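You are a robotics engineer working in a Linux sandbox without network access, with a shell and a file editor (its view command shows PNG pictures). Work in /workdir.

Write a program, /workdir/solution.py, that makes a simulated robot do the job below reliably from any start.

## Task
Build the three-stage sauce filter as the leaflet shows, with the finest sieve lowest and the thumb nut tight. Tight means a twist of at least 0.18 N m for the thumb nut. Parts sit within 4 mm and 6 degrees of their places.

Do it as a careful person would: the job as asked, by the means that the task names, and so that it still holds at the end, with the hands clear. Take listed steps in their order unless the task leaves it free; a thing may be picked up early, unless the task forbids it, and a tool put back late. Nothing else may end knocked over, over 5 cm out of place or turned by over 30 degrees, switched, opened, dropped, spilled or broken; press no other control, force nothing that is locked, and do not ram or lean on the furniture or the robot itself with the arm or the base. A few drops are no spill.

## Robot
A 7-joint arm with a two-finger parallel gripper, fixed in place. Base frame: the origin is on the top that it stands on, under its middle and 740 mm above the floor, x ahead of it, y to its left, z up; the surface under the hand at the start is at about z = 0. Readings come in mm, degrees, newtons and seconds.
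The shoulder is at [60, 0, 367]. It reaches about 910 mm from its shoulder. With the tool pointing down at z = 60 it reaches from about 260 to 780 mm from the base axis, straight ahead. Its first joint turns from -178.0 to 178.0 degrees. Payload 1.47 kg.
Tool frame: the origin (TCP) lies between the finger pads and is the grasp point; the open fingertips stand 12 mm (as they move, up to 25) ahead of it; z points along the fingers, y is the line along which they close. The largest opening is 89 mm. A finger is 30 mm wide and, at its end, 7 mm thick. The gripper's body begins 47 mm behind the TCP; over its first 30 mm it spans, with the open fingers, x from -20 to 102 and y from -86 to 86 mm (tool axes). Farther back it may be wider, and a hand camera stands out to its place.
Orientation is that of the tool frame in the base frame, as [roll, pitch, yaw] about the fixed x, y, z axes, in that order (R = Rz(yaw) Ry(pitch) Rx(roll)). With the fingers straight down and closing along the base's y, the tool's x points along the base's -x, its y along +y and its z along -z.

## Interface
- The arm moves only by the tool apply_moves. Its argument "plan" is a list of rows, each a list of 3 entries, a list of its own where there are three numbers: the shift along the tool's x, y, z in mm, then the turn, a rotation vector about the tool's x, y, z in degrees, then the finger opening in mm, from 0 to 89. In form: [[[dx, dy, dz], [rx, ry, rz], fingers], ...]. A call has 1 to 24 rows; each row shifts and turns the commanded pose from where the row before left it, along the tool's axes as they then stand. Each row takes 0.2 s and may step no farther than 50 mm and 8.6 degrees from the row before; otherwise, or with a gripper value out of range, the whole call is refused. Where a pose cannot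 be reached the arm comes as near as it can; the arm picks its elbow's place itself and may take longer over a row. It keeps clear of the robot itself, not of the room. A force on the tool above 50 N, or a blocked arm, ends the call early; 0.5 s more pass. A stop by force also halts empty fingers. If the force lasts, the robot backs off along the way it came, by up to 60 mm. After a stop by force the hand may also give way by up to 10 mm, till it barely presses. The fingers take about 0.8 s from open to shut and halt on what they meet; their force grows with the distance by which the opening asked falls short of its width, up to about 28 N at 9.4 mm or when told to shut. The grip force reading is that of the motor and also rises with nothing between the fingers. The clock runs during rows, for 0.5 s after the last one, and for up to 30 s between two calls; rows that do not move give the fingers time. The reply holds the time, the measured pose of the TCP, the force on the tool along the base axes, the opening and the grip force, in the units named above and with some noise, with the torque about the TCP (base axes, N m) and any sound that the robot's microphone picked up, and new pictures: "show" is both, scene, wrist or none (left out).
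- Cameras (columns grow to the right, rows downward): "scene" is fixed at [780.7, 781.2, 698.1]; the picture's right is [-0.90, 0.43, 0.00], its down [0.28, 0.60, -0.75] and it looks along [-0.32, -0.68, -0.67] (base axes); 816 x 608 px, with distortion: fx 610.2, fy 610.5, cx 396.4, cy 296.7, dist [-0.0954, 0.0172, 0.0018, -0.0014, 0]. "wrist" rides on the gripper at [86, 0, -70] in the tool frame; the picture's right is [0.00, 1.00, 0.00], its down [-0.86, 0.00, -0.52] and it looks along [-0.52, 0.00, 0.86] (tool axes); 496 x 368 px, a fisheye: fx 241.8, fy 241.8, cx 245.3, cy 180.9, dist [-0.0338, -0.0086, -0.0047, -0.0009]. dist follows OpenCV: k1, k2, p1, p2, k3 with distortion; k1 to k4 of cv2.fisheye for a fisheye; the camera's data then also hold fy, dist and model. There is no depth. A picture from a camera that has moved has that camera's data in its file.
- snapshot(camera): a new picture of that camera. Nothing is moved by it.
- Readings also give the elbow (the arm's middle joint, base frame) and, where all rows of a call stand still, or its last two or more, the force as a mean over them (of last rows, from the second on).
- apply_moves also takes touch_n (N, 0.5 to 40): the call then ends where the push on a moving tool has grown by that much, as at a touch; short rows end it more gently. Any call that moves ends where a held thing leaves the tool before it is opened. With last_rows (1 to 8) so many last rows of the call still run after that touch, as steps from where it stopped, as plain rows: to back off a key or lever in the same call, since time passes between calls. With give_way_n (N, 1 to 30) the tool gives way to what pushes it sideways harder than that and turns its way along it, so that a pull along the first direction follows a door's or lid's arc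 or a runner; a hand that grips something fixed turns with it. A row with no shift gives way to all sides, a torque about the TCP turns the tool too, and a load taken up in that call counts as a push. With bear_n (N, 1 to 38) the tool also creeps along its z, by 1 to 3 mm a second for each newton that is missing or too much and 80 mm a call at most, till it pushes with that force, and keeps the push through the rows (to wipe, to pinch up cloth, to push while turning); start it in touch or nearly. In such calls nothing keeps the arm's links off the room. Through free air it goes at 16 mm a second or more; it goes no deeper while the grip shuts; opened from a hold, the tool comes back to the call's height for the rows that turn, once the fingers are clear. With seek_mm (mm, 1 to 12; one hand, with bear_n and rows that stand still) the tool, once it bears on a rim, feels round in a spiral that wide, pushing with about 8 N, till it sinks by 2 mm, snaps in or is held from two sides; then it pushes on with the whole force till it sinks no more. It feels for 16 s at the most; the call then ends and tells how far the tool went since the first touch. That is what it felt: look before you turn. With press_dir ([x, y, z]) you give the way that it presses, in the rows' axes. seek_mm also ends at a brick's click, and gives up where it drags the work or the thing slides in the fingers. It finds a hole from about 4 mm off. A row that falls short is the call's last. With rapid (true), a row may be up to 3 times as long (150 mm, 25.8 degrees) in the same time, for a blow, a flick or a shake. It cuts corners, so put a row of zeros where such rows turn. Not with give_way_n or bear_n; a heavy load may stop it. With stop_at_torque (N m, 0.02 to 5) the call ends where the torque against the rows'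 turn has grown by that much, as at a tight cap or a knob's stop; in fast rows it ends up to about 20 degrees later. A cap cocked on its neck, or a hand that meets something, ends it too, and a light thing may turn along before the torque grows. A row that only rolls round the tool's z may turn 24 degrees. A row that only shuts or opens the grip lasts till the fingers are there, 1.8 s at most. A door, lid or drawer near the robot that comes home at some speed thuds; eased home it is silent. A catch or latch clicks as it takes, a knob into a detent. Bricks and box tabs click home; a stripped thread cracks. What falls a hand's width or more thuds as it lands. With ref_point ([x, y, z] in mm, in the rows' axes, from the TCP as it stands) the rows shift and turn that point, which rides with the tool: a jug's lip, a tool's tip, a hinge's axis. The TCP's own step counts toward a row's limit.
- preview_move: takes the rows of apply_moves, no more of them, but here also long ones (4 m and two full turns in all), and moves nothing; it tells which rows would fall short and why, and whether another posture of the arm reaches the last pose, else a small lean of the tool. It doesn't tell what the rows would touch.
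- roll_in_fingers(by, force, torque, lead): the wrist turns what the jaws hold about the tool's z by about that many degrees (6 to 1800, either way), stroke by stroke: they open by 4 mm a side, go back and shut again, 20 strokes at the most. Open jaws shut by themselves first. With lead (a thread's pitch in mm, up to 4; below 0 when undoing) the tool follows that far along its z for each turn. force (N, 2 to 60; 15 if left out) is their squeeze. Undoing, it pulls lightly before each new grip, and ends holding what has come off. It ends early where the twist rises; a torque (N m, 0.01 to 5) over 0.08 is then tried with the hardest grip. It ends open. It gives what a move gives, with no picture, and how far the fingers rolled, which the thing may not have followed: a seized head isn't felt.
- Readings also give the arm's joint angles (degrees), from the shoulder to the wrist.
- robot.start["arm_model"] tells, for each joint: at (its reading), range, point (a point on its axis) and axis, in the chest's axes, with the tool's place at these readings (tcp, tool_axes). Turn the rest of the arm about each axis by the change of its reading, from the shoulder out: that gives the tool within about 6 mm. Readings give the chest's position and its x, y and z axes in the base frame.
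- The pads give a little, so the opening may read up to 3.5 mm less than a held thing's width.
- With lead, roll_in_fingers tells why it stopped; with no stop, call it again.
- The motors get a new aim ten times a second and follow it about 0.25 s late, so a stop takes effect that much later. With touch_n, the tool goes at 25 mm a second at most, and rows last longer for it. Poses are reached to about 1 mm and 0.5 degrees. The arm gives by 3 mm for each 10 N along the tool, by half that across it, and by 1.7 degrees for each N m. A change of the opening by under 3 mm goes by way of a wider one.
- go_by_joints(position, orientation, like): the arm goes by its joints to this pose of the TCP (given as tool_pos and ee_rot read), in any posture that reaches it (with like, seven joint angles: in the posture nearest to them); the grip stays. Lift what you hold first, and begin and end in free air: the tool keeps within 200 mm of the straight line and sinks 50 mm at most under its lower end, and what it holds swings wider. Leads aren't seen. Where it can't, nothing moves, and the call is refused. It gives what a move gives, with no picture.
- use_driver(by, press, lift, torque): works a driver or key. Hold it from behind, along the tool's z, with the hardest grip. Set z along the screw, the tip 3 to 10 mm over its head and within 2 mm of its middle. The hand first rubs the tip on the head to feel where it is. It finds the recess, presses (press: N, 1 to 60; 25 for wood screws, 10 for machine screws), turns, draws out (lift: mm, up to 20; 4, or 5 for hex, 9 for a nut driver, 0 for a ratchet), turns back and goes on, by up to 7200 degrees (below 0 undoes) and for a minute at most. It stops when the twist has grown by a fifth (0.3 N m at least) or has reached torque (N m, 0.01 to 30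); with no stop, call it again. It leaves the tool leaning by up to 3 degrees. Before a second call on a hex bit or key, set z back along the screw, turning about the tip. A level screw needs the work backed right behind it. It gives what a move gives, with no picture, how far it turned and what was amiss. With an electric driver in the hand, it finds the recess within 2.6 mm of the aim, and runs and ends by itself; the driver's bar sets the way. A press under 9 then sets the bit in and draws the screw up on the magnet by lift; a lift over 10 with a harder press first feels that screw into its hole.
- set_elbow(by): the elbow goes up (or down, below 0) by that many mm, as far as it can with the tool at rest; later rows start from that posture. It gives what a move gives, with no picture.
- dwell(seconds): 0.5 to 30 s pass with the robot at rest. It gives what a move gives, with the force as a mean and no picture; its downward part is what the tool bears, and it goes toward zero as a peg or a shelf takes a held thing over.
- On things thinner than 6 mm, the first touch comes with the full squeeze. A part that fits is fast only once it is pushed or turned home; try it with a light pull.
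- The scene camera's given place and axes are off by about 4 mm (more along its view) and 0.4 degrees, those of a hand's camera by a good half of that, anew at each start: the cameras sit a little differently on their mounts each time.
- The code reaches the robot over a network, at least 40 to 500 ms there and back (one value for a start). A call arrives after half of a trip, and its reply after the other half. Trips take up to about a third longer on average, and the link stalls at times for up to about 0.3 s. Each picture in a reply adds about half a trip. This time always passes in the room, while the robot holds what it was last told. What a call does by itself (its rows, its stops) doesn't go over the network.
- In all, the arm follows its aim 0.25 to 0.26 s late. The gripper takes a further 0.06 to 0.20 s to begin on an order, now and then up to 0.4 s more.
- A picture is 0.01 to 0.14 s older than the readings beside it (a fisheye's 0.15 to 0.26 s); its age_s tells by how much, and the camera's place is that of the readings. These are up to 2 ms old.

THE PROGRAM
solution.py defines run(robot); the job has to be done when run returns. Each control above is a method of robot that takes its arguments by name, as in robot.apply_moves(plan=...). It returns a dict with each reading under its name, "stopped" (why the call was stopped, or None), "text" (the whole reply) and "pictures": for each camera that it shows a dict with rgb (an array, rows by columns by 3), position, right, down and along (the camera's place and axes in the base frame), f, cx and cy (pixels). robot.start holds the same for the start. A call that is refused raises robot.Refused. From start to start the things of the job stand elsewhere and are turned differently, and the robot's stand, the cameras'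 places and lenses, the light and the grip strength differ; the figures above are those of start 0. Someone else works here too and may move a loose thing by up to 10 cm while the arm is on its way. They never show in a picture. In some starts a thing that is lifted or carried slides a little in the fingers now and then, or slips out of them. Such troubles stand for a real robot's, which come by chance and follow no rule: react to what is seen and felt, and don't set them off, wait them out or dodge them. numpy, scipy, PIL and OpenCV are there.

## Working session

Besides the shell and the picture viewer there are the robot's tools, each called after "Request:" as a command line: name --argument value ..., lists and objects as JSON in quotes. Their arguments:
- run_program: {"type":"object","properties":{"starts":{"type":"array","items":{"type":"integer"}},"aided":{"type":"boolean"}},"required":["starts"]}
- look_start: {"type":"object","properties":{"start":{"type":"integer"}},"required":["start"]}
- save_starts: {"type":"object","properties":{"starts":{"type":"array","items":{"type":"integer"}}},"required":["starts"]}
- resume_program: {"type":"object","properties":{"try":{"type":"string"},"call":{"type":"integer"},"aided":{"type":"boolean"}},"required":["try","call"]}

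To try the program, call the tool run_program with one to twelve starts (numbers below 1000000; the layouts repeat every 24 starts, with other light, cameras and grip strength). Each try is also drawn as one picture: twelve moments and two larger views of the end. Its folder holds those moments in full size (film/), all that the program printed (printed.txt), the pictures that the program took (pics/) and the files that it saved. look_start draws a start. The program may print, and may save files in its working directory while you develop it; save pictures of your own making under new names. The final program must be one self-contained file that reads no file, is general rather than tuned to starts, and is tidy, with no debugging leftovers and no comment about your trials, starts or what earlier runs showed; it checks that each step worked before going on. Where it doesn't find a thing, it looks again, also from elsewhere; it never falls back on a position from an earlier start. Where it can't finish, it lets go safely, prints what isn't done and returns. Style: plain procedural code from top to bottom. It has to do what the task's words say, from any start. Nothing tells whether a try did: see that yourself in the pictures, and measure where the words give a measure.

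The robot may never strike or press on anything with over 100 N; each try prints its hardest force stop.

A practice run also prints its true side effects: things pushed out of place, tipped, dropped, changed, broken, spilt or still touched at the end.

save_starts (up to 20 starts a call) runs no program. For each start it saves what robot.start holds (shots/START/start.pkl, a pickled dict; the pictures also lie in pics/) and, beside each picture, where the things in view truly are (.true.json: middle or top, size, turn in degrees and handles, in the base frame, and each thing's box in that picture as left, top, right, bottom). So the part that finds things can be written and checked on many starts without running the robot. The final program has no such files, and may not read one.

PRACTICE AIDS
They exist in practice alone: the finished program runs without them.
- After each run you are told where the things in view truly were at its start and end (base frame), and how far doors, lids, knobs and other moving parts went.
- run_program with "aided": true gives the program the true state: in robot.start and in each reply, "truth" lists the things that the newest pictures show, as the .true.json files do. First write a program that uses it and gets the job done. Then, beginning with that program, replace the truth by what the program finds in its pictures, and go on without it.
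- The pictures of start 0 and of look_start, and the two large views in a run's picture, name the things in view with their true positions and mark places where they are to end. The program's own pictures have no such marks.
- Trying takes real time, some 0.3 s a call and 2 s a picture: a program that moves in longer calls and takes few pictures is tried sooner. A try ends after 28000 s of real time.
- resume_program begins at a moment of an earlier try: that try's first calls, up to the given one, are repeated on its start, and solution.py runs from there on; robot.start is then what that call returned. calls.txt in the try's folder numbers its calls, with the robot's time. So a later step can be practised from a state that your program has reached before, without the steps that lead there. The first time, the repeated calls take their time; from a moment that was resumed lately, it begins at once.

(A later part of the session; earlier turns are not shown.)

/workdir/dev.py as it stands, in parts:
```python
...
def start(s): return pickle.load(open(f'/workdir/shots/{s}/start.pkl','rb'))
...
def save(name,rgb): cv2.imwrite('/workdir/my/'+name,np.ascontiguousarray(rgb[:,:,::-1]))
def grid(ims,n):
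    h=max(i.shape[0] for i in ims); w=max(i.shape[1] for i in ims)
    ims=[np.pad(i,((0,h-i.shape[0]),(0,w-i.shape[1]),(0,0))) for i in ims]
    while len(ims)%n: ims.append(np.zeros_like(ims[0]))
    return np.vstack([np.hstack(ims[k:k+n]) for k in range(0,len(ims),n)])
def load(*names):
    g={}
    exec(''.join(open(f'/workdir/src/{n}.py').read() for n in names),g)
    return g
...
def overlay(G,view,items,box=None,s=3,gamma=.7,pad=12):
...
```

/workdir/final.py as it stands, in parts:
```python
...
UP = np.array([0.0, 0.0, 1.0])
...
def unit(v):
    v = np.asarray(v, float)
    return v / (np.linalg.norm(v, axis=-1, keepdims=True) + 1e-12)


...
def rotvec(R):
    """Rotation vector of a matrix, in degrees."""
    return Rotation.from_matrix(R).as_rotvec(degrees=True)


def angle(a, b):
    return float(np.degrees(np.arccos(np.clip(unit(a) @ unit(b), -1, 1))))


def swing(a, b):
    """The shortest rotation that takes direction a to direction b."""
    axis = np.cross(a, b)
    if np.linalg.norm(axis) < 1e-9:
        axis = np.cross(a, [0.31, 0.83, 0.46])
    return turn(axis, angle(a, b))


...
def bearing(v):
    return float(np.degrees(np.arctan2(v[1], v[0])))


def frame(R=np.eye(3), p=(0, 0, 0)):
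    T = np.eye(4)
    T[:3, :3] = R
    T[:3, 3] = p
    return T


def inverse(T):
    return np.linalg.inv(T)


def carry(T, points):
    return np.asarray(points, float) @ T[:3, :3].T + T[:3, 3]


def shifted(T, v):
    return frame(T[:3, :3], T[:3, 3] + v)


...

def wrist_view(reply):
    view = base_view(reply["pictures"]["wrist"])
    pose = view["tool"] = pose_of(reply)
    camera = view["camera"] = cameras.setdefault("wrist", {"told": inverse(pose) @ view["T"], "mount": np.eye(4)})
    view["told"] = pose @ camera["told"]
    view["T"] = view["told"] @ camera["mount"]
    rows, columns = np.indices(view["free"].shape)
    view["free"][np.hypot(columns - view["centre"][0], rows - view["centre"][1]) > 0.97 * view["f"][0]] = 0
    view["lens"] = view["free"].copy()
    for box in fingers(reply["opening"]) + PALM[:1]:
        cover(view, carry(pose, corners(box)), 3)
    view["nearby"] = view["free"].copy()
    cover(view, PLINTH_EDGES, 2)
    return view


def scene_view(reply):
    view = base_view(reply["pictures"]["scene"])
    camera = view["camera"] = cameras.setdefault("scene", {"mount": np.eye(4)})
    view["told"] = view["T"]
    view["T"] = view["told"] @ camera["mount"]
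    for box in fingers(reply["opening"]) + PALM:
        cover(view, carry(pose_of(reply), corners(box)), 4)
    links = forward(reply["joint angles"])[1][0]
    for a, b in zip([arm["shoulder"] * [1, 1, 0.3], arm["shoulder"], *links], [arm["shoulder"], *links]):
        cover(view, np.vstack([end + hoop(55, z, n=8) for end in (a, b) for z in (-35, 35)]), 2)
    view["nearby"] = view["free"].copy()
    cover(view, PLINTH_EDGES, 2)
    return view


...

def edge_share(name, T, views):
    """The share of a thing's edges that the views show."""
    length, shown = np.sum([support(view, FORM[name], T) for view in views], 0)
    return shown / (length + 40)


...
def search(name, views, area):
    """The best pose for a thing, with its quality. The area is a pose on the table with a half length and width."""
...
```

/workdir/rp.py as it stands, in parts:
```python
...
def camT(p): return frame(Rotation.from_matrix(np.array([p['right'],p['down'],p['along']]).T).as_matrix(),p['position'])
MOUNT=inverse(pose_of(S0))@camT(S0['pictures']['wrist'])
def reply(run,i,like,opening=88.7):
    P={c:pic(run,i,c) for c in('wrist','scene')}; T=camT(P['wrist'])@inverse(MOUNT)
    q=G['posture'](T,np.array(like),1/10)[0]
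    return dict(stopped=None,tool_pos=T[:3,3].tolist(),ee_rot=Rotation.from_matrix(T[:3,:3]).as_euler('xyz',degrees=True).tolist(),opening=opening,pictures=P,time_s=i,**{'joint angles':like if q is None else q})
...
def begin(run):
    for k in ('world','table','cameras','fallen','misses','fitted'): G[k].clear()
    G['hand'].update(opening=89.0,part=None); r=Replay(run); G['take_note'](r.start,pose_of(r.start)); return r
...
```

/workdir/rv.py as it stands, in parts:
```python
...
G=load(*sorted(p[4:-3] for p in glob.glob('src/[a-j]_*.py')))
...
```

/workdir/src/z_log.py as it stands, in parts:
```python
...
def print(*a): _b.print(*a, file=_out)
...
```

View /workdir/my/a.png

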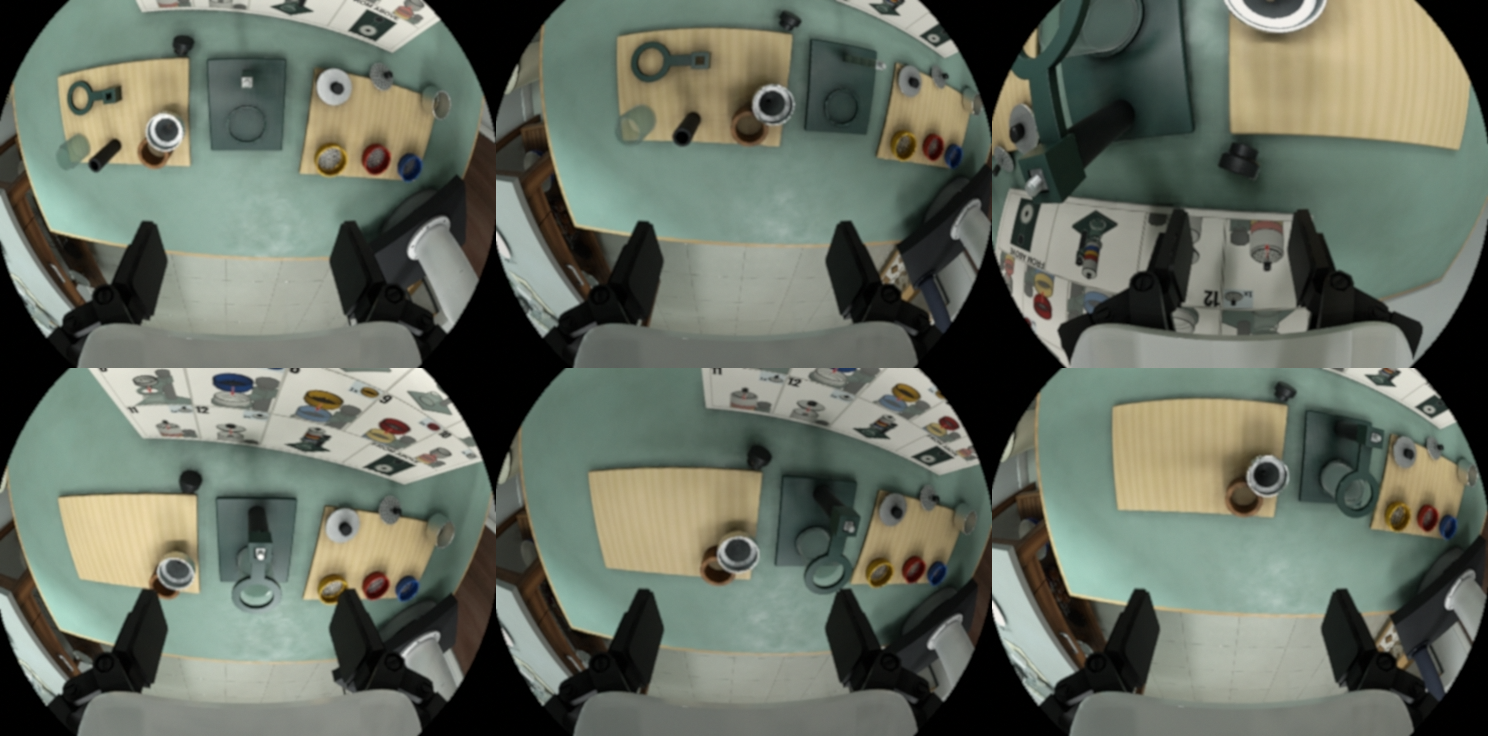

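```bash
cd /workdir && cat > t80.py <<'E'
from rp import *
run='034_start238'
r=begin(run); G['survey'](r)
W=G['world']
print('\nmount',G['cameras']['wrist']['mount'][:3,3],rotvec(G['cameras']['wrist']['mount'][:3,:3]))
for n in ('jar','sleeve','arm'):
    W[n]=G['seat'](n); G['fitted'].append(n)
pickle.dump((dict(W),dict(G['cameras']),dict(G['table'])),open('/tmp/s238.pkl','wb'))
G['say']=talk
rep=reply(run,73,r.like,opening=51); G['hand']['reply']=rep
views=[G['wrist_view'](rep),G['scene_view'](rep)]
nut0=W['nut'].copy()
print(G['track']('nut',views[:1],35)); 
q,T=G['search']('nut',views[:1],(frame(p=nut0[:3,3]*[1,1,0]),(35,35)))
ims=[overlay(G,views[0],[(G['FORM']['nut'],T)],s=400,pad=20,gamma=.5)]
print(G['track']('nut',views,35))
vs=[]
for i in (77,79):
    rep=reply(run,i,r.like); vs.append(G['wrist_view'](rep))
vs.append(G['scene_view'](rep))
q,T=G['search']('nut',vs,(frame(p=nut0[:3,3]*[1,1,0]),(200,200)))
print(q,T[:3,3],angle(T[:3,2],UP),[ (round(G['edge_share']('nut',T,[v]),2),round(G['quality']('nut',T,[v]),2)) for v in vs])
ims+=[overlay(G,v,[(G['FORM']['nut'],T)],s=400,pad=20,gamma=.5) for v in vs]
save('a.png',grid(ims,4))
E
python t80.py
```

```text
mount [-3.3  -0.   -3.56] [-0.06  0.04  0.01]
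#73 track nut 0.15 [639, 156, 0] 0 | #73    search nut 0.17 [647, 145, 13] 92 | False
#73 track nut 0.12 [639, 156, 0] 0 | #73    search nut 0.20 [642, 141, 4] 61 | False
0.39453312692231823 [642.95 158.27  -1.7 ] 3.148464846081168 [(np.float64(0.39), np.float64(0.39)), (np.float64(0.36), np.float64(0.36)), (np.float64(0.18), np.float64(0.18))]
```

View /workdir/my/a.png

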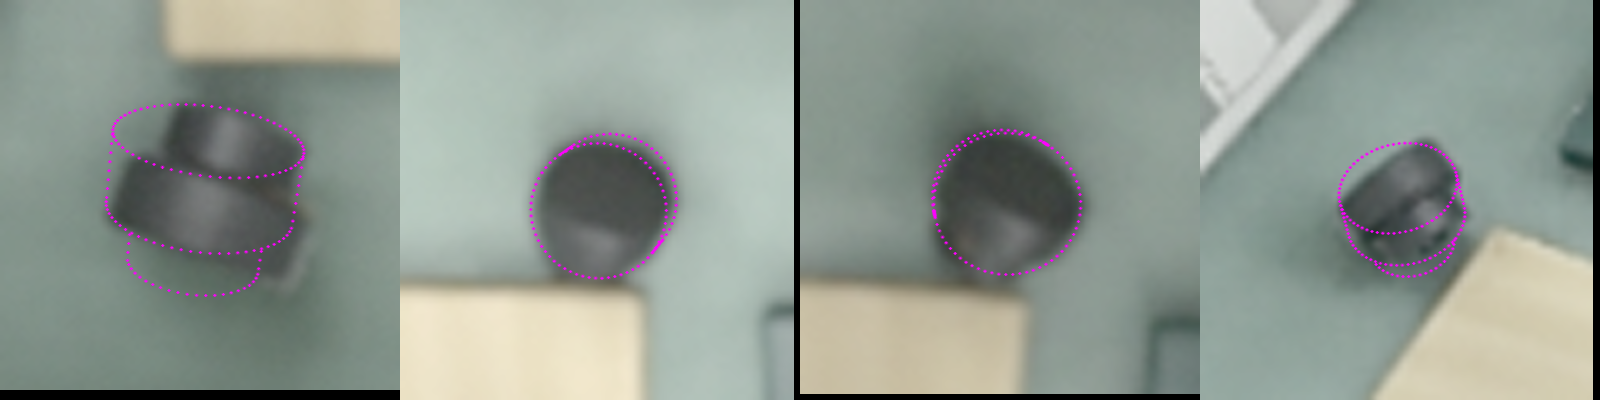

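```bash
cd /workdir && cat > t81.py <<'E'
from rp import *
run='034_start238'
r=begin(run); W=G['world']
a,b,c=pickle.load(open('/tmp/s238.pkl','rb')); W.update(a); G['cameras'].update(b); G['table'].update(c); G['fitted'][:]=['jar','sleeve','arm']
rep=reply(run,73,r.like,opening=51); G['hand']['reply']=rep
views=[G['wrist_view'](rep),G['scene_view'](rep)]
res=[]
for g in G['rests']('nut'):
    for T in g:
        s,T=G['sweep']('nut',shifted(T,np.array([640,158,0.])),views[:1],12,3)
        T2=G['settle']('nut',T,views[:1],(3.5,2.5,1.5,1,.7))
        res.append((G['quality']('nut',T2,views[:1]),s,T2))
res.sort(key=lambda o:-o[0])
ims=[]
for q,s,T in res[:4]+sorted(res,key=lambda o:-o[1])[:3]:
    print(round(q,2),round(s,2),T[:3,3],round(angle(T[:3,2],UP)),round(bearing(T[:3,2])),round(G['edge_share']('nut',T,views[:1]),2),carry(T,G['FORM']['nut']['points'])[:,2].min().round(1))
    ims.append(overlay(G,views[0],[(G['FORM']['nut'],T)],s=400,pad=20,gamma=.5))
im=views[0]['rgb'][125:200,210:285]
ims.append(cv2.resize((255*(im/255.)**.5).astype(np.uint8),(400,400),interpolation=cv2.INTER_CUBIC))
save('a.png',grid(ims,4))
E
python t81.py
```

```text
0.3 0.27 [635.64 167.96   9.93] 65 -68 0.3 -0.2
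0.3 0.14 [635.37 168.02   9.9 ] 66 -67 0.3 -0.3
0.3 0.16 [636.21 167.56   9.7 ] 65 -70 0.3 -0.4
0.28 0.13 [634.38 168.92  13.32] 64 -67 0.28 3.2
0.16 0.31 [641.11 143.49   9.05] 62 94 0.16 -0.8
0.12 0.3 [634.67 161.5   -2.25] 3 -98 0.14 -2.8
0.15 0.29 [650.91 148.83  10.34] 66 146 0.15 0.1
```

View /workdir/my/a.png

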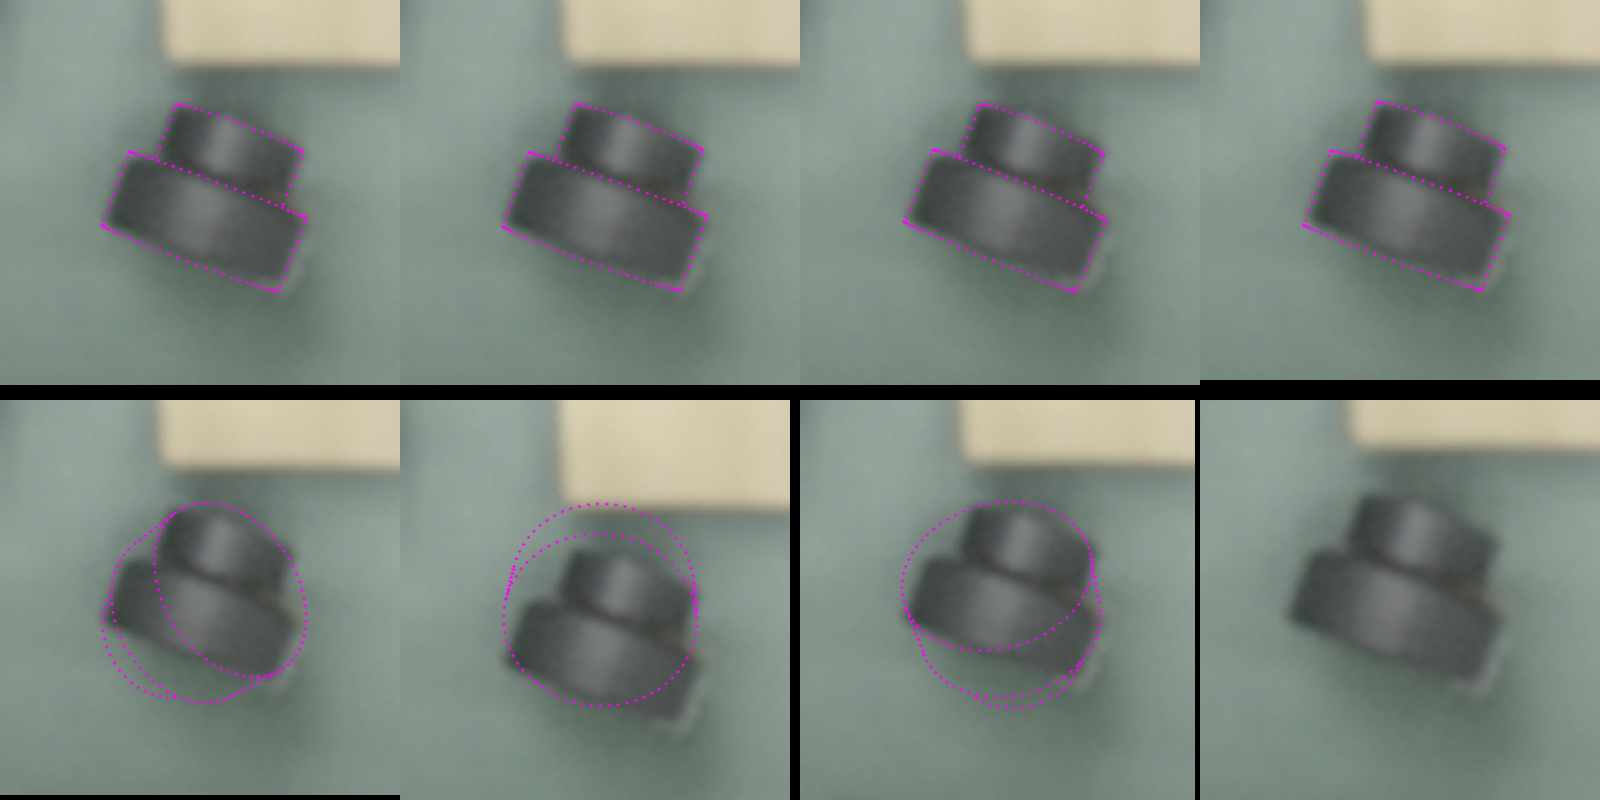

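```bash
cd /workdir && nproc && cat > t82.py <<'E'
import glob,cv2,numpy as np,re,pickle
def blur(i,s): return cv2.GaussianBlur(i,(0,0),s)
def grad(i): return np.hypot(cv2.Scharr(i,-1,1,0),cv2.Scharr(i,-1,0,1))/32
def soft(rgb):
    g=rgb.astype(np.float32).mean(2); a,b=grad(blur(g,.6)),grad(blur(g,2.0))
    top=(a>=cv2.dilate(a,np.ones((3,3)))*.97)&(b>np.percentile(b,97))
    R=np.median(a[top]/b[top])
    s2=(4-0.36*R*R)/(R*R-1)
    n=np.median(abs(g-blur(g,1.0))[100:250,150:350])
    return np.sqrt(max(s2,0)),n
out={}
for d in sorted(glob.glob('runs/*_start*')):
    n=int(re.search(r'start(\d+)',d).group(1))
    w=sorted(glob.glob(d+'/pics/*_wrist.png'))[:5]; s=sorted(glob.glob(d+'/pics/*_scene.png'))[:2]
    if len(w)<5 or not s: continue
    a=np.array([soft(cv2.imread(p)) for p in w]); b=np.array([soft(cv2.imread(p)) for p in s])
    out[n]=(d,a[:,0].mean(),a[:,0].std(),a[:,1].mean(),b[:,0].mean(),b[:,1].mean())
pickle.dump(out,open('soft.pkl','wb'))
v=np.array([o[1:] for o in out.values()]); print(len(v)); print(np.percentile(v,[0,10,25,50,75,90,97,100],axis=0).round(2))
for n,o in sorted(out.items(),key=lambda kv:-kv[1][1])[:14]: print(o[0],np.round(o[1:],2))
print(out[238])
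E
python t82.py
```

```text
2
67
[[0.62 0.   0.55 0.55 0.52]
 [0.67 0.01 0.6  0.58 0.58]
 [0.74 0.01 0.63 0.63 0.7 ]
 [0.85 0.01 0.69 0.7  0.95]
 [1.06 0.01 0.75 0.75 1.39]
 [1.21 0.01 0.79 0.79 2.16]
 [1.23 0.02 0.85 0.82 2.63]
 [1.24 0.02 0.95 0.83 3.1 ]]
runs/031_start215 [1.24 0.01 0.59 0.77 0.57]
runs/023_start200 [1.24 0.01 0.68 0.74 1.79]
runs/032_start234 [1.23 0.01 0.63 0.75 2.76]
runs/034_start246 [1.23 0.01 0.61 0.65 0.87]
runs/032_start229 [1.23 0.01 0.62 0.71 0.52]
runs/034_start238 [1.22 0.   0.6  0.68 0.95]
runs/034_start241 [1.21 0.   0.59 0.61 1.36]
runs/034_start244 [1.21 0.02 0.66 0.58 0.65]
runs/028_start217 [1.21 0.01 0.63 0.57 1.11]
runs/028_start219 [1.2  0.01 0.67 0.71 2.43]
runs/023_start194 [1.2  0.02 0.61 0.69 1.29]
runs/027_start201 [1.2  0.01 0.55 0.77 1.69]
runs/027_start202 [1.16 0.01 0.61 0.72 0.61]
runs/034_start239 [1.15 0.01 0.58 0.58 0.53]
('runs/034_start238', np.float32(1.2178539), np.float32(0.0034237823), np.float32(0.60251313), np.float32(0.6825633), np.float32(0.9468746))
```

```bash
cd /workdir && cat >> t81.py <<'E'
T=res[0][2]; v=views[0]
_,uv,nm,L=G['edges_in'](v,G['FORM']['nut'],T)
off,cl=G['edge_peaks'](v,uv,nm,2)
k=cl.argmax(1); i=np.arange(len(k))
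en=G['sample'](v['tensor'],uv); fl=G['sample'](v['floor'],uv)
b=(cl*np.exp(-.5*(off/.9)**2)).max(1)
print(len(uv),L.sum(),(L*b).sum()/L.sum(),G['support'](v,G['FORM']['nut'],T), 'median energy',np.median(v['tensor'][...,0]+v['tensor'][...,2]))
for j in range(0,len(uv),4): print(uv[j].round(0),round(L[j],1),round(off[j,k[j]],2),round(cl[j,k[j]],2),round(en[j,0]+en[j,2],1),round(fl[j],1))
E
python t81.py | tail -50; cat src/c_shapes.py
```

```text
0.3 0.27 [635.64 167.96   9.93] 65 -68 0.3 -0.2
0.3 0.14 [635.37 168.02   9.9 ] 66 -67 0.3 -0.3
0.3 0.16 [636.21 167.56   9.7 ] 65 -70 0.3 -0.4
0.28 0.13 [634.38 168.92  13.32] 64 -67 0.28 3.2
0.16 0.31 [641.11 143.49   9.05] 62 94 0.16 -0.8
0.12 0.3 [634.67 161.5   -2.25] 3 -98 0.14 -2.8
0.15 0.29 [650.91 148.83  10.34] 66 146 0.15 0.1
112 154.6277193966388 0.3820493164482116 [154.63  59.08] median energy 1.234665
[266. 151.] 0.2 0.09 0.42 149.5 4.0
[263. 150.] 1.2 -0.74 0.46 89.2 3.9
[258. 147.] 1.8 -1.5 0.01 8.3 3.9
[250. 145.] 1.9 -2.0 0.0 56.5 3.9
[244. 142.] 1.3 0.28 0.71 50.9 3.9
[240. 142.] 0.4 -2.0 0.0 136.2 3.9
[266. 164.] 0.5 -2.0 0.0 83.2 3.9
[263. 163.] 1.2 -2.0 0.0 47.5 3.9
[257. 161.] 1.7 1.13 0.52 4.9 3.8
[250. 158.] 2.0 1.01 0.68 42.4 3.9
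[243. 155.] 1.9 0.81 0.19 42.9 3.8
[237. 153.] 1.4 -2.0 0.0 30.8 3.8
[232. 152.] 0.8 -2.0 0.0 106.4 3.9
[231. 151.] 0.1 1.79 0.93 50.3 4.0
[260. 179.] 0.7 -2.0 0.0 7.1 3.9
[256. 178.] 1.3 -2.0 0.0 10.5 3.9
[250. 176.] 1.8 -0.99 0.69 5.9 3.9
[242. 173.] 2.0 0.63 0.41 8.5 3.9
[235. 171.] 1.8 -0.42 0.81 35.5 3.9
[229. 168.] 1.3 -0.55 0.97 127.8 3.9
[226. 167.] 0.6 -2.0 0.0 150.9 4.0
[265. 152.] 1.8 0.39 0.68 158.7 4.0
[263. 160.] 1.8 0.56 0.59 50.1 3.9
[238. 147.] 1.8 -0.32 0.97 152.8 3.9
[266. 166.] 1.8 -2.0 0.0 76.7 3.9
[263. 173.] 1.8 -0.23 0.95 89.2 3.9
[230. 152.] 1.8 -2.0 0.0 108.0 3.9
[228. 160.] 1.8 -0.22 0.97 160.4 3.9


# ---------------------------------------------------------------- shapes

def lathe(profile, x=0.0, rings=None):
    """A solid of revolution about z from a closed (radius, height) outline; rings picks the corners that show."""
    profile = np.array(profile, float)
    r, z = profile.T
    spans = {(z[r >= radius].min(), z[r >= radius].max()): radius for radius in np.unique(r)}
    return {"profile": profile, "at": np.array([x, 0.0, 0.0]), "rings": range(len(profile)) if rings is None else rings,
            "drums": [(radius, *span) for span, radius in spans.items()]}


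def block(x0, x1, y0, y1, z0, z1):
    return np.array([[x0, y0, z0], [x1, y1, z1]], float)


def corners(box):
    return np.array([[box[i, 0], box[j, 1], box[k, 2]] for i in (0, 1) for j in (0, 1) for k in (0, 1)])


def box_lines(box):
    c = corners(box)
    return [(c[i], c[i | bit]) for i in range(8) for bit in (1, 2, 4) if not i & bit]


def loop(*points):
    return list(zip(points, points[1:] + points[:1]))


def shape(lathes=(), blocks=(), lines=(), step=2.5, clear=False):
    """A thing's solids, with points and tangents along the edges that a camera may see."""
    points, tangents = [], []
    for solid in lathes:
        for r, z in solid["profile"][list(solid["rings"])]:
            a = np.linspace(0, 2 * np.pi, int(2 * np.pi * r / step), endpoint=False)
            points.append(np.stack([r * np.cos(a), r * np.sin(a), z + 0 * a], 1) + solid["at"])
            tangents.append(np.stack([-np.sin(a), np.cos(a), 0 * a], 1))
    for a, b in lines:
        a, b = np.array(a, float), np.array(b, float)
        n = max(1, int(np.linalg.norm(b - a) / step))
        points.append(a + (np.arange(n)[:, None] + 0.5) / n * (b - a))
        tangents.append(np.tile(unit(b - a), (n, 1)))
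    return {"lathes": lathes, "blocks": blocks, "points": np.vstack(points), "tangents": np.vstack(tangents),
            "step": step, "clear": clear}


def hits(form, origins, rays):
    """How far each ray goes till it meets the shape (in the shape's axes); inf where it misses."""
    first = np.full(len(rays), np.inf)
    with np.errstate(divide="ignore", invalid="ignore"):
        for box in form["blocks"]:
            a, b = (box[0] - origins) / rays, (box[1] - origins) / rays
            enter, leave = np.minimum(a, b).max(1), np.maximum(a, b).min(1)
            first = np.where((enter < leave) & (leave > 0), np.minimum(first, np.maximum(enter, 0)), first)
        for solid in form["lathes"]:
            o = np.broadcast_to(origins - solid["at"], rays.shape)
            r0, z0 = solid["profile"].T
            r1, z1 = np.roll(solid["profile"], -1, 0).T
            dd = (rays[:, :2] ** 2).sum(1)[:, None]
            od = (o[:, :2] * rays[:, :2]).sum(1)[:, None]
            oo = (o[:, :2] ** 2).sum(1)[:, None]
            flat = z0 == z1
            t = (z0[flat] - o[:, 2:]) / rays[:, 2:]
            r = np.sqrt(np.maximum(oo + 2 * od * t + dd * t * t, 0))
            met = (t > 0) & ((r - r0[flat]) * (r - r1[flat]) <= 0)
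            first = np.minimum(first, np.where(met, t, np.inf).min(1, initial=np.inf))
            r0, r1, z0, z1 = r0[~flat], r1[~flat], z0[~flat], z1[~flat]
            slope = (r1 - r0) / (z1 - z0)
            ro, rd = r0 + slope * (o[:, 2:] - z0), slope * rays[:, 2:]
            a, b = dd - rd * rd, od - ro * rd
            root = np.sqrt(b * b - a * (oo - ro * ro))
            for t in ((-b - root) / a, (-b + root) / a):
                z = o[:, 2:] + t * rays[:, 2:]
                first = np.minimum(first, np.where((t > 0) & ((z - z0) * (z - z1) <= 0), t, np.inf).min(1))
    return first


def contour(form, eye):
    """Edge points and tangents of a shape that are seen from a place, both in the shape's axes."""
    points, tangents = [form["points"]], [form["tangents"]]
    for solid in form["lathes"]:
        e = eye - solid["at"]
        outline = solid["profile"]
        for (r0, z0), (r1, z1) in zip(outline, np.roll(outline, -1, 0)):
            n = int(np.hypot(r1 - r0, z1 - z0) / form["step"])
            if z1 <= z0 or n == 0:
                continue
            c = (r0 + (r1 - r0) / (z1 - z0) * (e[2] - z0)) / (np.hypot(e[0], e[1]) + 1e-9)
            for side in (-1, 1) if abs(c) < 1 else ():
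                a = np.arctan2(e[1], e[0]) + side * np.arccos(c)
                p0, p1 = np.array([r0 * np.cos(a), r0 * np.sin(a), z0]), np.array([r1 * np.cos(a), r1 * np.sin(a), z1])
                points.append(p0 + (np.arange(n)[:, None] + 0.5) / n * (p1 - p0) + solid["at"])
                tangents.append(np.tile(unit(p1 - p0), (n, 1)))
    points, tangents = np.vstack(points), np.vstack(tangents)
    if form["clear"]:
        return points, tangents
    rays = unit(eye - points)
    seen = np.isinf(hits(form, points + 0.3 * rays, rays))
    return points[seen], tangents[seen]
```

```bash
cd /workdir && cp -r src src_bak11 && cat > t83.py <<'E'
from rp import *
import time
from multiprocessing import Pool
cv2.setNumThreads(1)
soft=pickle.load(open('soft.pkl','rb'))
bv=G['base_view']; blur=G['blur']
def job(a):
    run,k,s=a
    def base_view(p):
        v=bv(p)
        if k and v['fisheye']:
            im=p['rgb'].astype(np.float32); im=blur(im,.6); im=im+k*(im-blur(im,s))
            gx, gy = cv2.Scharr(im, -1, 1, 0) / 32, cv2.Scharr(im, -1, 0, 1) / 32
            v["tensor"] = np.stack([(gx * gx).mean(2), (gx * gy).mean(2), (gy * gy).mean(2)], -1)
            energy = v["tensor"][..., 0] + v["tensor"][..., 2]
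            v["floor"] = (3 * np.median(energy) + (0.006 * (blur(im.mean(2), 3) + 30)) ** 2).astype(np.float32)
        return v
    G['base_view']=base_view
    Q={}; G['say']=lambda t,n,q,T: Q.__setitem__(n,q) if t=='find' else None
    keep={}; fp=G['find_parts']
    def find_parts(r,v,sc): keep['v']=v+[sc]; fp(r,v,sc)
    G['find_parts']=find_parts; G['hunt']=lambda *a:None
    try: G['survey'](begin(run))
    except Exception as e: G['find_parts']=fp; return a,None,None
    G['find_parts']=fp
    W=G['world']; F={}
    for n in ('funnel','cup','plate','nut','jar','lid'):
        if n in W:
            vs=[G['without'](v,{n:W[n]}) for v in keep['v']]
            F[n]=G['search'](n,vs,G['strip']())[0]
    return a,Q,F
if __name__=='__main__':
    runs=['032_start234','034_start246','032_start229','034_start241','034_start237','034_start240']
    jobs=[(r,k,s) for r in runs for k,s in ([(0,0),(1,1.3),(2,1.3),(1,2.2)] if soft[int(r[-3:])][1]>1.1 else [(0,0)])]
    N=['stand','blue','yellow','red','sleeve','arm','lid','holder','funnel','cup','plate','nut','jar']; print(N)
    with Pool(2) as P:
        for a,Q,F in P.imap(job,jobs):
            if Q: print(a,round(float(soft[int(a[0][-3:])][1]),2),' '.join(f'{100*Q[n]:.0f}' for n in N),'| false',' '.join(f'{100*q:.0f}' for q in F.values()),flush=True)
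            else: print(a,'fail')
E
time OMP_NUM_THREADS=1 OPENBLAS_NUM_THREADS=1 python t83.py
```

```text
['stand', 'blue', 'yellow', 'red', 'sleeve', 'arm', 'lid', 'holder', 'funnel', 'cup', 'plate', 'nut', 'jar']
('032_start234', 0, 0) 1.23 40 35 44 53 52 38 64 11 42 35 50 47 42 | false 14 10 14 5 15 14
('032_start234', 1, 1.3) 1.23 45 44 46 56 54 43 65 13 44 37 50 46 44 | false 15 14 10 5 18 13
('032_start234', 2, 1.3) 1.23 46 33 47 56 54 44 65 12 45 38 49 46 43 | false 15 16 12 7 19 5
('032_start234', 1, 2.2) 1.23 45 35 47 56 53 42 65 12 44 37 50 46 43 | false 15 15 8 7 19 13
('034_start246', 0, 0) 1.23 46 53 46 45 56 58 73 13 37 31 47 37 50 | false 23 7 5 12 8 11
('034_start246', 1, 1.3) fail
('034_start246', 2, 1.3) fail
('034_start246', 1, 2.2) fail
('032_start229', 0, 0) 1.23 43 48 46 56 35 43 72 13 38 44 47 45 34 | false 19 9 4 5 10 6
('032_start229', 1, 1.3) 1.23 48 50 48 57 36 47 74 12 41 46 49 48 36 | false 17 10 6 7 11 6
('032_start229', 2, 1.3) 1.23 50 50 49 57 36 47 74 12 42 47 49 49 36 | false 17 12 7 7 13 10
('032_start229', 1, 2.2) 1.23 48 50 48 57 36 46 74 12 41 46 49 48 36 | false 17 13 7 8 15 6
('034_start241', 0, 0) 1.21 46 56 44 35 60 57 73 43 42 33 46 49 46 | false 22 5 7 7 17 7
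('034_start241', 1, 1.3) 1.21 51 57 46 40 61 60 74 45 43 36 47 50 48 | false 25 8 8 8 15 11
('034_start241', 2, 1.3) 1.21 53 58 46 39 58 60 74 45 44 38 47 51 48 | false 21 10 9 9 10 12
('034_start241', 1, 2.2) 1.21 51 58 46 41 60 59 74 44 44 37 48 50 48 | false 22 8 9 8 16 10
('034_start237', 0, 0) 1.09 49 54 37 57 60 53 67 11 44 37 50 37 31 | false 9 8 8 7 10 8
('034_start240', 0, 0) 0.75 53 58 48 62 69 62 61 14 46 45 41 61 48 | false 14 8 10 9 15 11
real	4m10.123s
user	7m58.106s
sys	0m2.171s
```

```bash
cd /workdir && ls runs | sed 's/_start.*//' | uniq -c | tail -16 | tr '\n' ' '; ls runs/034_start238; df -h /workdir | tail -1; cat > t84.py <<'E'
from rp import *
from multiprocessing import Pool
import copy
cv2.setNumThreads(1)
def job(run):
    keep={}; fp=G['find_parts']
    def find_parts(r,v,sc): keep['ids']=[w['id'] for w in v]; keep['scene']=sc['id']; fp(r,v,sc)
    G['find_parts']=find_parts; G['hunt']=lambda *a:None
    try:
        r=begin(run); G['survey'](r)
    except Exception as e: return run,None
    finally: G['find_parts']=fp
    W=G['world']
    if 'nut' not in W: return run,None
    c=carry(W['nut'],G['centre']('nut')); hov=[]
    for i in r.ids:
        p=json.load(open(f'runs/{run}/pics/{i:03d}_wrist.json')); T=camT(p)@inverse(MOUNT); l=carry(inverse(T),c)
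        if np.hypot(*l[:2])<25 and 35<l[2]<160: hov.append((i,round(l[2])))
    return run,copy.deepcopy(dict(world=dict(W),cameras=dict(G['cameras']),table=dict(G['table']),like=r.like,hov=hov,**keep))
for cam in ('wrist','scene'):
    def f(rep,g=G[cam+'_view']): v=g(rep); v['id']=(rep['time_s'],list(rep['joint angles'])); return v
    G[cam+'_view']=f
if __name__=='__main__':
    runs=[d[5:] for d in sorted(glob.glob('runs/0[23]*_start*')) if d[5:8] in('023','027','032','034') and len(glob.glob(d+'/pics/*_wrist.png'))>10]
    with Pool(2) as P: D={k:v for k,v in P.map(job,runs,1) if v}
    pickle.dump(D,open('nutset.pkl','wb')); print(len(runs),len(D))
    print([(k[-3:],round(angle(v['world']['nut'][:3,2],UP)),len(v['hov'])) for k,v in D.items()])
E
time OMP_NUM_THREADS=1 OPENBLAS_NUM_THREADS=1 python t84.py
```

```text
     12 018      12 019      12 020      12 021      12 022      12 023       1 024       3 025       3 026      12 027      12 028       4 030       3 031      12 032       3 033      12 034 calls.txt
film
film.png
pics
printed.txt
solution.py
/dev/vda        252G  6.6G   75G   9% /
48 47
[('189', 89, 2), ('191', 0, 2), ('192', 0, 2), ('193', 0, 2), ('194', 0, 2), ('195', 0, 2), ('196', 0, 2), ('197', 0, 2), ('198', 0, 1), ('199', 0, 2), ('200', 89, 2), ('201', 0, 2), ('202', 67, 0), ('203', 0, 2), ('204', 0, 2), ('205', 0, 2), ('206', 0, 2), ('207', 0, 2), ('208', 0, 2), ('209', 0, 2), ('210', 0, 2), ('211', 70, 1), ('212', 0, 2), ('225', 0, 2), ('226', 67, 2), ('227', 0, 2), ('228', 0, 2), ('229', 0, 2), ('230', 0, 3), ('231', 0, 2), ('232', 0, 2), ('233', 0, 2), ('234', 0, 2), ('235', 70, 2), ('236', 0, 2), ('237', 65, 2), ('238', 0, 3), ('239', 0, 2), ('240', 0, 2), ('241', 0, 2), ('242', 0, 2), ('243', 0, 2), ('244', 0, 2), ('245', 0, 2), ('246',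 0, 3), ('247', 0, 2), ('248', 91, 2)]
real	7m45.690s
user	14m57.202s
sys	0m3.422s
```

```bash
cd /workdir && cat > t85.py <<'E'
from rp import *
from multiprocessing import Pool
cv2.setNumThreads(1)
D=pickle.load(open('nutset.pkl','rb'))
def setup(run):
    d=D[run]; begin(run); G['world'].update(d['world']); G['cameras'].update(d['cameras']); G['table'].update(d['table'])
    sv=[G['wrist_view'](reply(run,i,q)) for i,q in d['ids']]; sc=G['scene_view'](reply(run,*d['scene']))
    hv=[G['wrist_view'](reply(run,i,d['like'],51)) for i,_ in d['hov'][:2]]
    return sv,sc,hv
def overlap(name,T,view):
    eye=carry(inverse(T),view['T'][:3,3]); c=G['centre'](name)
    off=G['spots'](np.zeros(3),24,1).reshape(-1,3); off=off[np.linalg.norm(off,axis=1)<24]
    pts=c+off@swing(UP,c-eye).T
    inside=np.isfinite(G['hits'](G['FORM'][name],eye,unit(pts-eye)))
    shade,seen=G['tinted'](view,carry(T,pts),'black')
    if (seen&inside).sum()<50 or (seen&~inside).sum()<50: return 0,0
    a=(shade*inside).sum()/(np.maximum(shade,inside&seen).sum()+1e-6)
    b=G['sample'](view['rgb'],G['project'](view,carry(T,pts))).mean(-1)[seen]; inside=inside[seen]
    lo,hi=np.median(b[inside]),np.median(b[~inside])
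    d=np.clip(((hi+lo)/2-b)/max(hi-lo,10)*3+.5,0,1)
    return a,(d*inside).sum()/np.maximum(d,inside).sum()
def cands(views,place):
    res=[]
    for g in G['rests']('nut'):
        for T in g:
            s,T=G['sweep']('nut',shifted(T,place),views,12,3)
            res.append((s,T,G['settle']('nut',T,views,(3.5,2.5,1.5,1,.7))))
    return res
def job(run):
    sv,sc,hv=setup(run); place=carry(G['world']['nut'],G['middle']('nut'))*[1,1,0]
    allv=sv+[sc]+hv
    ref=max((c[2] for c in cands(allv,place)),key=lambda T:G['edge_share']('nut',T,allv))
    out={}
    for key,vs in (('survey',sv+[sc]),('hover',hv[:1])):
        if vs: out[key]=[(s,T,G['quality']('nut',T,vs),[overlap('nut',T,v) for v in vs],[overlap('nut',T0,v) for v in vs]) for s,T0,T in cands(vs,place)]
    return run,ref,out
if __name__=='__main__':
    runs=[k for k in D if k[-3:] in '189 200 202 211 226 235 237 238 248 246 230 191 194 201 229 234 241 244 240 245 247'.split()]
    with Pool(2) as P: R=P.map(job,runs,1)
    pickle.dump(R,open('nutres.pkl','wb'))
E
time OMP_NUM_THREADS=1 OPENBLAS_NUM_THREADS=1 python t85.py
cat > t86.py <<'E'
from dev import *
for run,ref,out in pickle.load(open('nutres.pkl','rb')):
    print(run[-3:],'tilt %3.0f'%angle(ref[:3,2],UP),end=' ')
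    for key,C in out.items():
        good=[c for c in C if angle(c[1][:3,2],ref[:3,2])<15]; bad=[c for c in C if angle(c[1][:3,2],ref[:3,2])>30]
        print('|',key,end=' ')
        for L in (good,bad):
            if not L: print('none',end=' ; ');continue
            c=max(L,key=lambda c:c[2]); o=np.array(c[3]); o=o[o[:,1]>0].mean(0)
            print('q%.2f o%.2f %.2f'%(c[2],*o),end=' ; ')
        print('maxbad %.2f'%max(np.array(c[3])[:,1].sum()/max(1,(np.array(c[3])[:,1]>0).sum()) for c in bad),end=' ')
    print()
E
python t86.py
```

```text
189 tilt  65 | survey q0.34 o0.62 0.68 ; q0.33 o0.64 0.72 ; maxbad 0.72 | hover q0.42 o0.74 0.77 ; q0.37 o0.69 0.77 ; maxbad 0.77 
191 tilt   1 | survey q0.62 o0.68 0.81 ; q0.42 o0.66 0.78 ; maxbad 0.81 | hover q0.60 o0.78 0.79 ; q0.44 o0.78 0.77 ; maxbad 0.84 
194 tilt   1 | survey q0.61 o0.77 0.82 ; q0.37 o0.72 0.77 ; maxbad 0.82 | hover q0.55 o0.70 0.78 ; q0.39 o0.70 0.80 ; maxbad 0.81 
200 tilt  89 | survey q0.38 o0.62 0.83 ; q0.34 o0.64 0.84 ; maxbad 0.85 | hover q0.36 o0.61 0.81 ; q0.35 o0.63 0.80 ; maxbad 0.81 
201 tilt   3 | survey q0.62 o0.79 0.86 ; q0.40 o0.71 0.76 ; maxbad 0.80 | hover q0.53 o0.70 0.91 ; q0.46 o0.72 0.92 ; maxbad 0.93 
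202 tilt  67 | survey q0.47 o0.63 0.80 ; q0.35 o0.60 0.78 ; maxbad 0.78 
211 tilt  70 | survey q0.35 o0.62 0.74 ; q0.30 o0.63 0.76 ; maxbad 0.76 | hover q0.29 o0.72 0.60 ; q0.28 o0.74 0.57 ; maxbad 0.71 
226 tilt  65 | survey q0.49 o0.66 0.80 ; q0.39 o0.63 0.77 ; maxbad 0.77 | hover q0.36 o0.58 0.63 ; q0.28 o0.60 0.53 ; maxbad 0.80 
229 tilt   2 | survey q0.55 o0.69 0.78 ; q0.41 o0.71 0.78 ; maxbad 0.78 | hover q0.49 o0.79 0.71 ; q0.44 o0.82 0.76 ; maxbad 0.81 
230 tilt   2 | survey q0.58 o0.71 0.77 ; q0.39 o0.65 0.72 ; maxbad 0.74 | hover q0.53 o0.73 0.91 ; q0.41 o0.75 0.92 ; maxbad 0.92 
234 tilt   1 | survey q0.52 o0.67 0.76 ; q0.31 o0.60 0.65 ; maxbad 0.76 | hover q0.50 o0.76 0.72 ; q0.39 o0.76 0.72 ; maxbad 0.79 
235 tilt  68 | survey q0.34 o0.54 0.74 ; q0.26 o0.52 0.77 ; maxbad 0.77 | hover q0.59 o0.56 0.79 ; q0.44 o0.54 0.85 ; maxbad 0.85 
237 tilt  66 | survey q0.37 o0.61 0.66 ; q0.33 o0.63 0.69 ; maxbad 0.69 | hover q0.41 o0.71 0.66 ; q0.28 o0.71 0.68 ; maxbad 0.70 
238 tilt  67 | survey q0.33 o0.58 0.75 ; q0.29 o0.56 0.75 ; maxbad 0.76 | hover q0.31 o0.74 0.63 ; q0.18 o0.57 0.60 ; maxbad 0.73 
240 tilt   3 | survey q0.60 o0.75 0.81 ; q0.38 o0.68 0.71 ; maxbad 0.79 | hover q0.50 o0.77 0.77 ; q0.41 o0.83 0.81 ; maxbad 0.82 
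241 tilt   2 | survey q0.60 o0.76 0.82 ; q0.37 o0.69 0.74 ; maxbad 0.80 | hover q0.50 o0.78 0.62 ; q0.37 o0.81 0.72 ; maxbad 0.77 
244 tilt   2 | survey q0.55 o0.73 0.78 ; q0.42 o0.73 0.77 ; maxbad 0.79 | hover q0.57 o0.83 0.81 ; q0.45 o0.82 0.81 ; maxbad 0.83 
245 tilt   3 | survey q0.60 o0.62 0.76 ; q0.34 o0.57 0.68 ; maxbad 0.75 | hover q0.40 o0.71 0.43 ; q0.32 o0.61 0.50 ; maxbad 0.64 
246 tilt  63 | survey q0.35 o0.59 0.74 ; q0.36 o0.59 0.75 ; maxbad 0.75 | hover q0.44 o0.68 0.88 ; q0.24 o0.61 0.71 ; maxbad 0.83 
247 tilt   1 | survey q0.62 o0.71 0.88 ; q0.33 o0.67 0.77 ; maxbad 0.83 | hover q0.56 o0.87 0.66 ; q0.41 o0.88 0.76 ; maxbad 0.78 
248 tilt  90 | survey q0.41 o0.62 0.82 ; q0.31 o0.65 0.84 ; maxbad 0.84 | hover q0.36 o0.59 0.80 ; q0.36 o0.62 0.80 ; maxbad 0.80 
real	1m18.640s
user	2m29.438s
sys	0m0.464s
```

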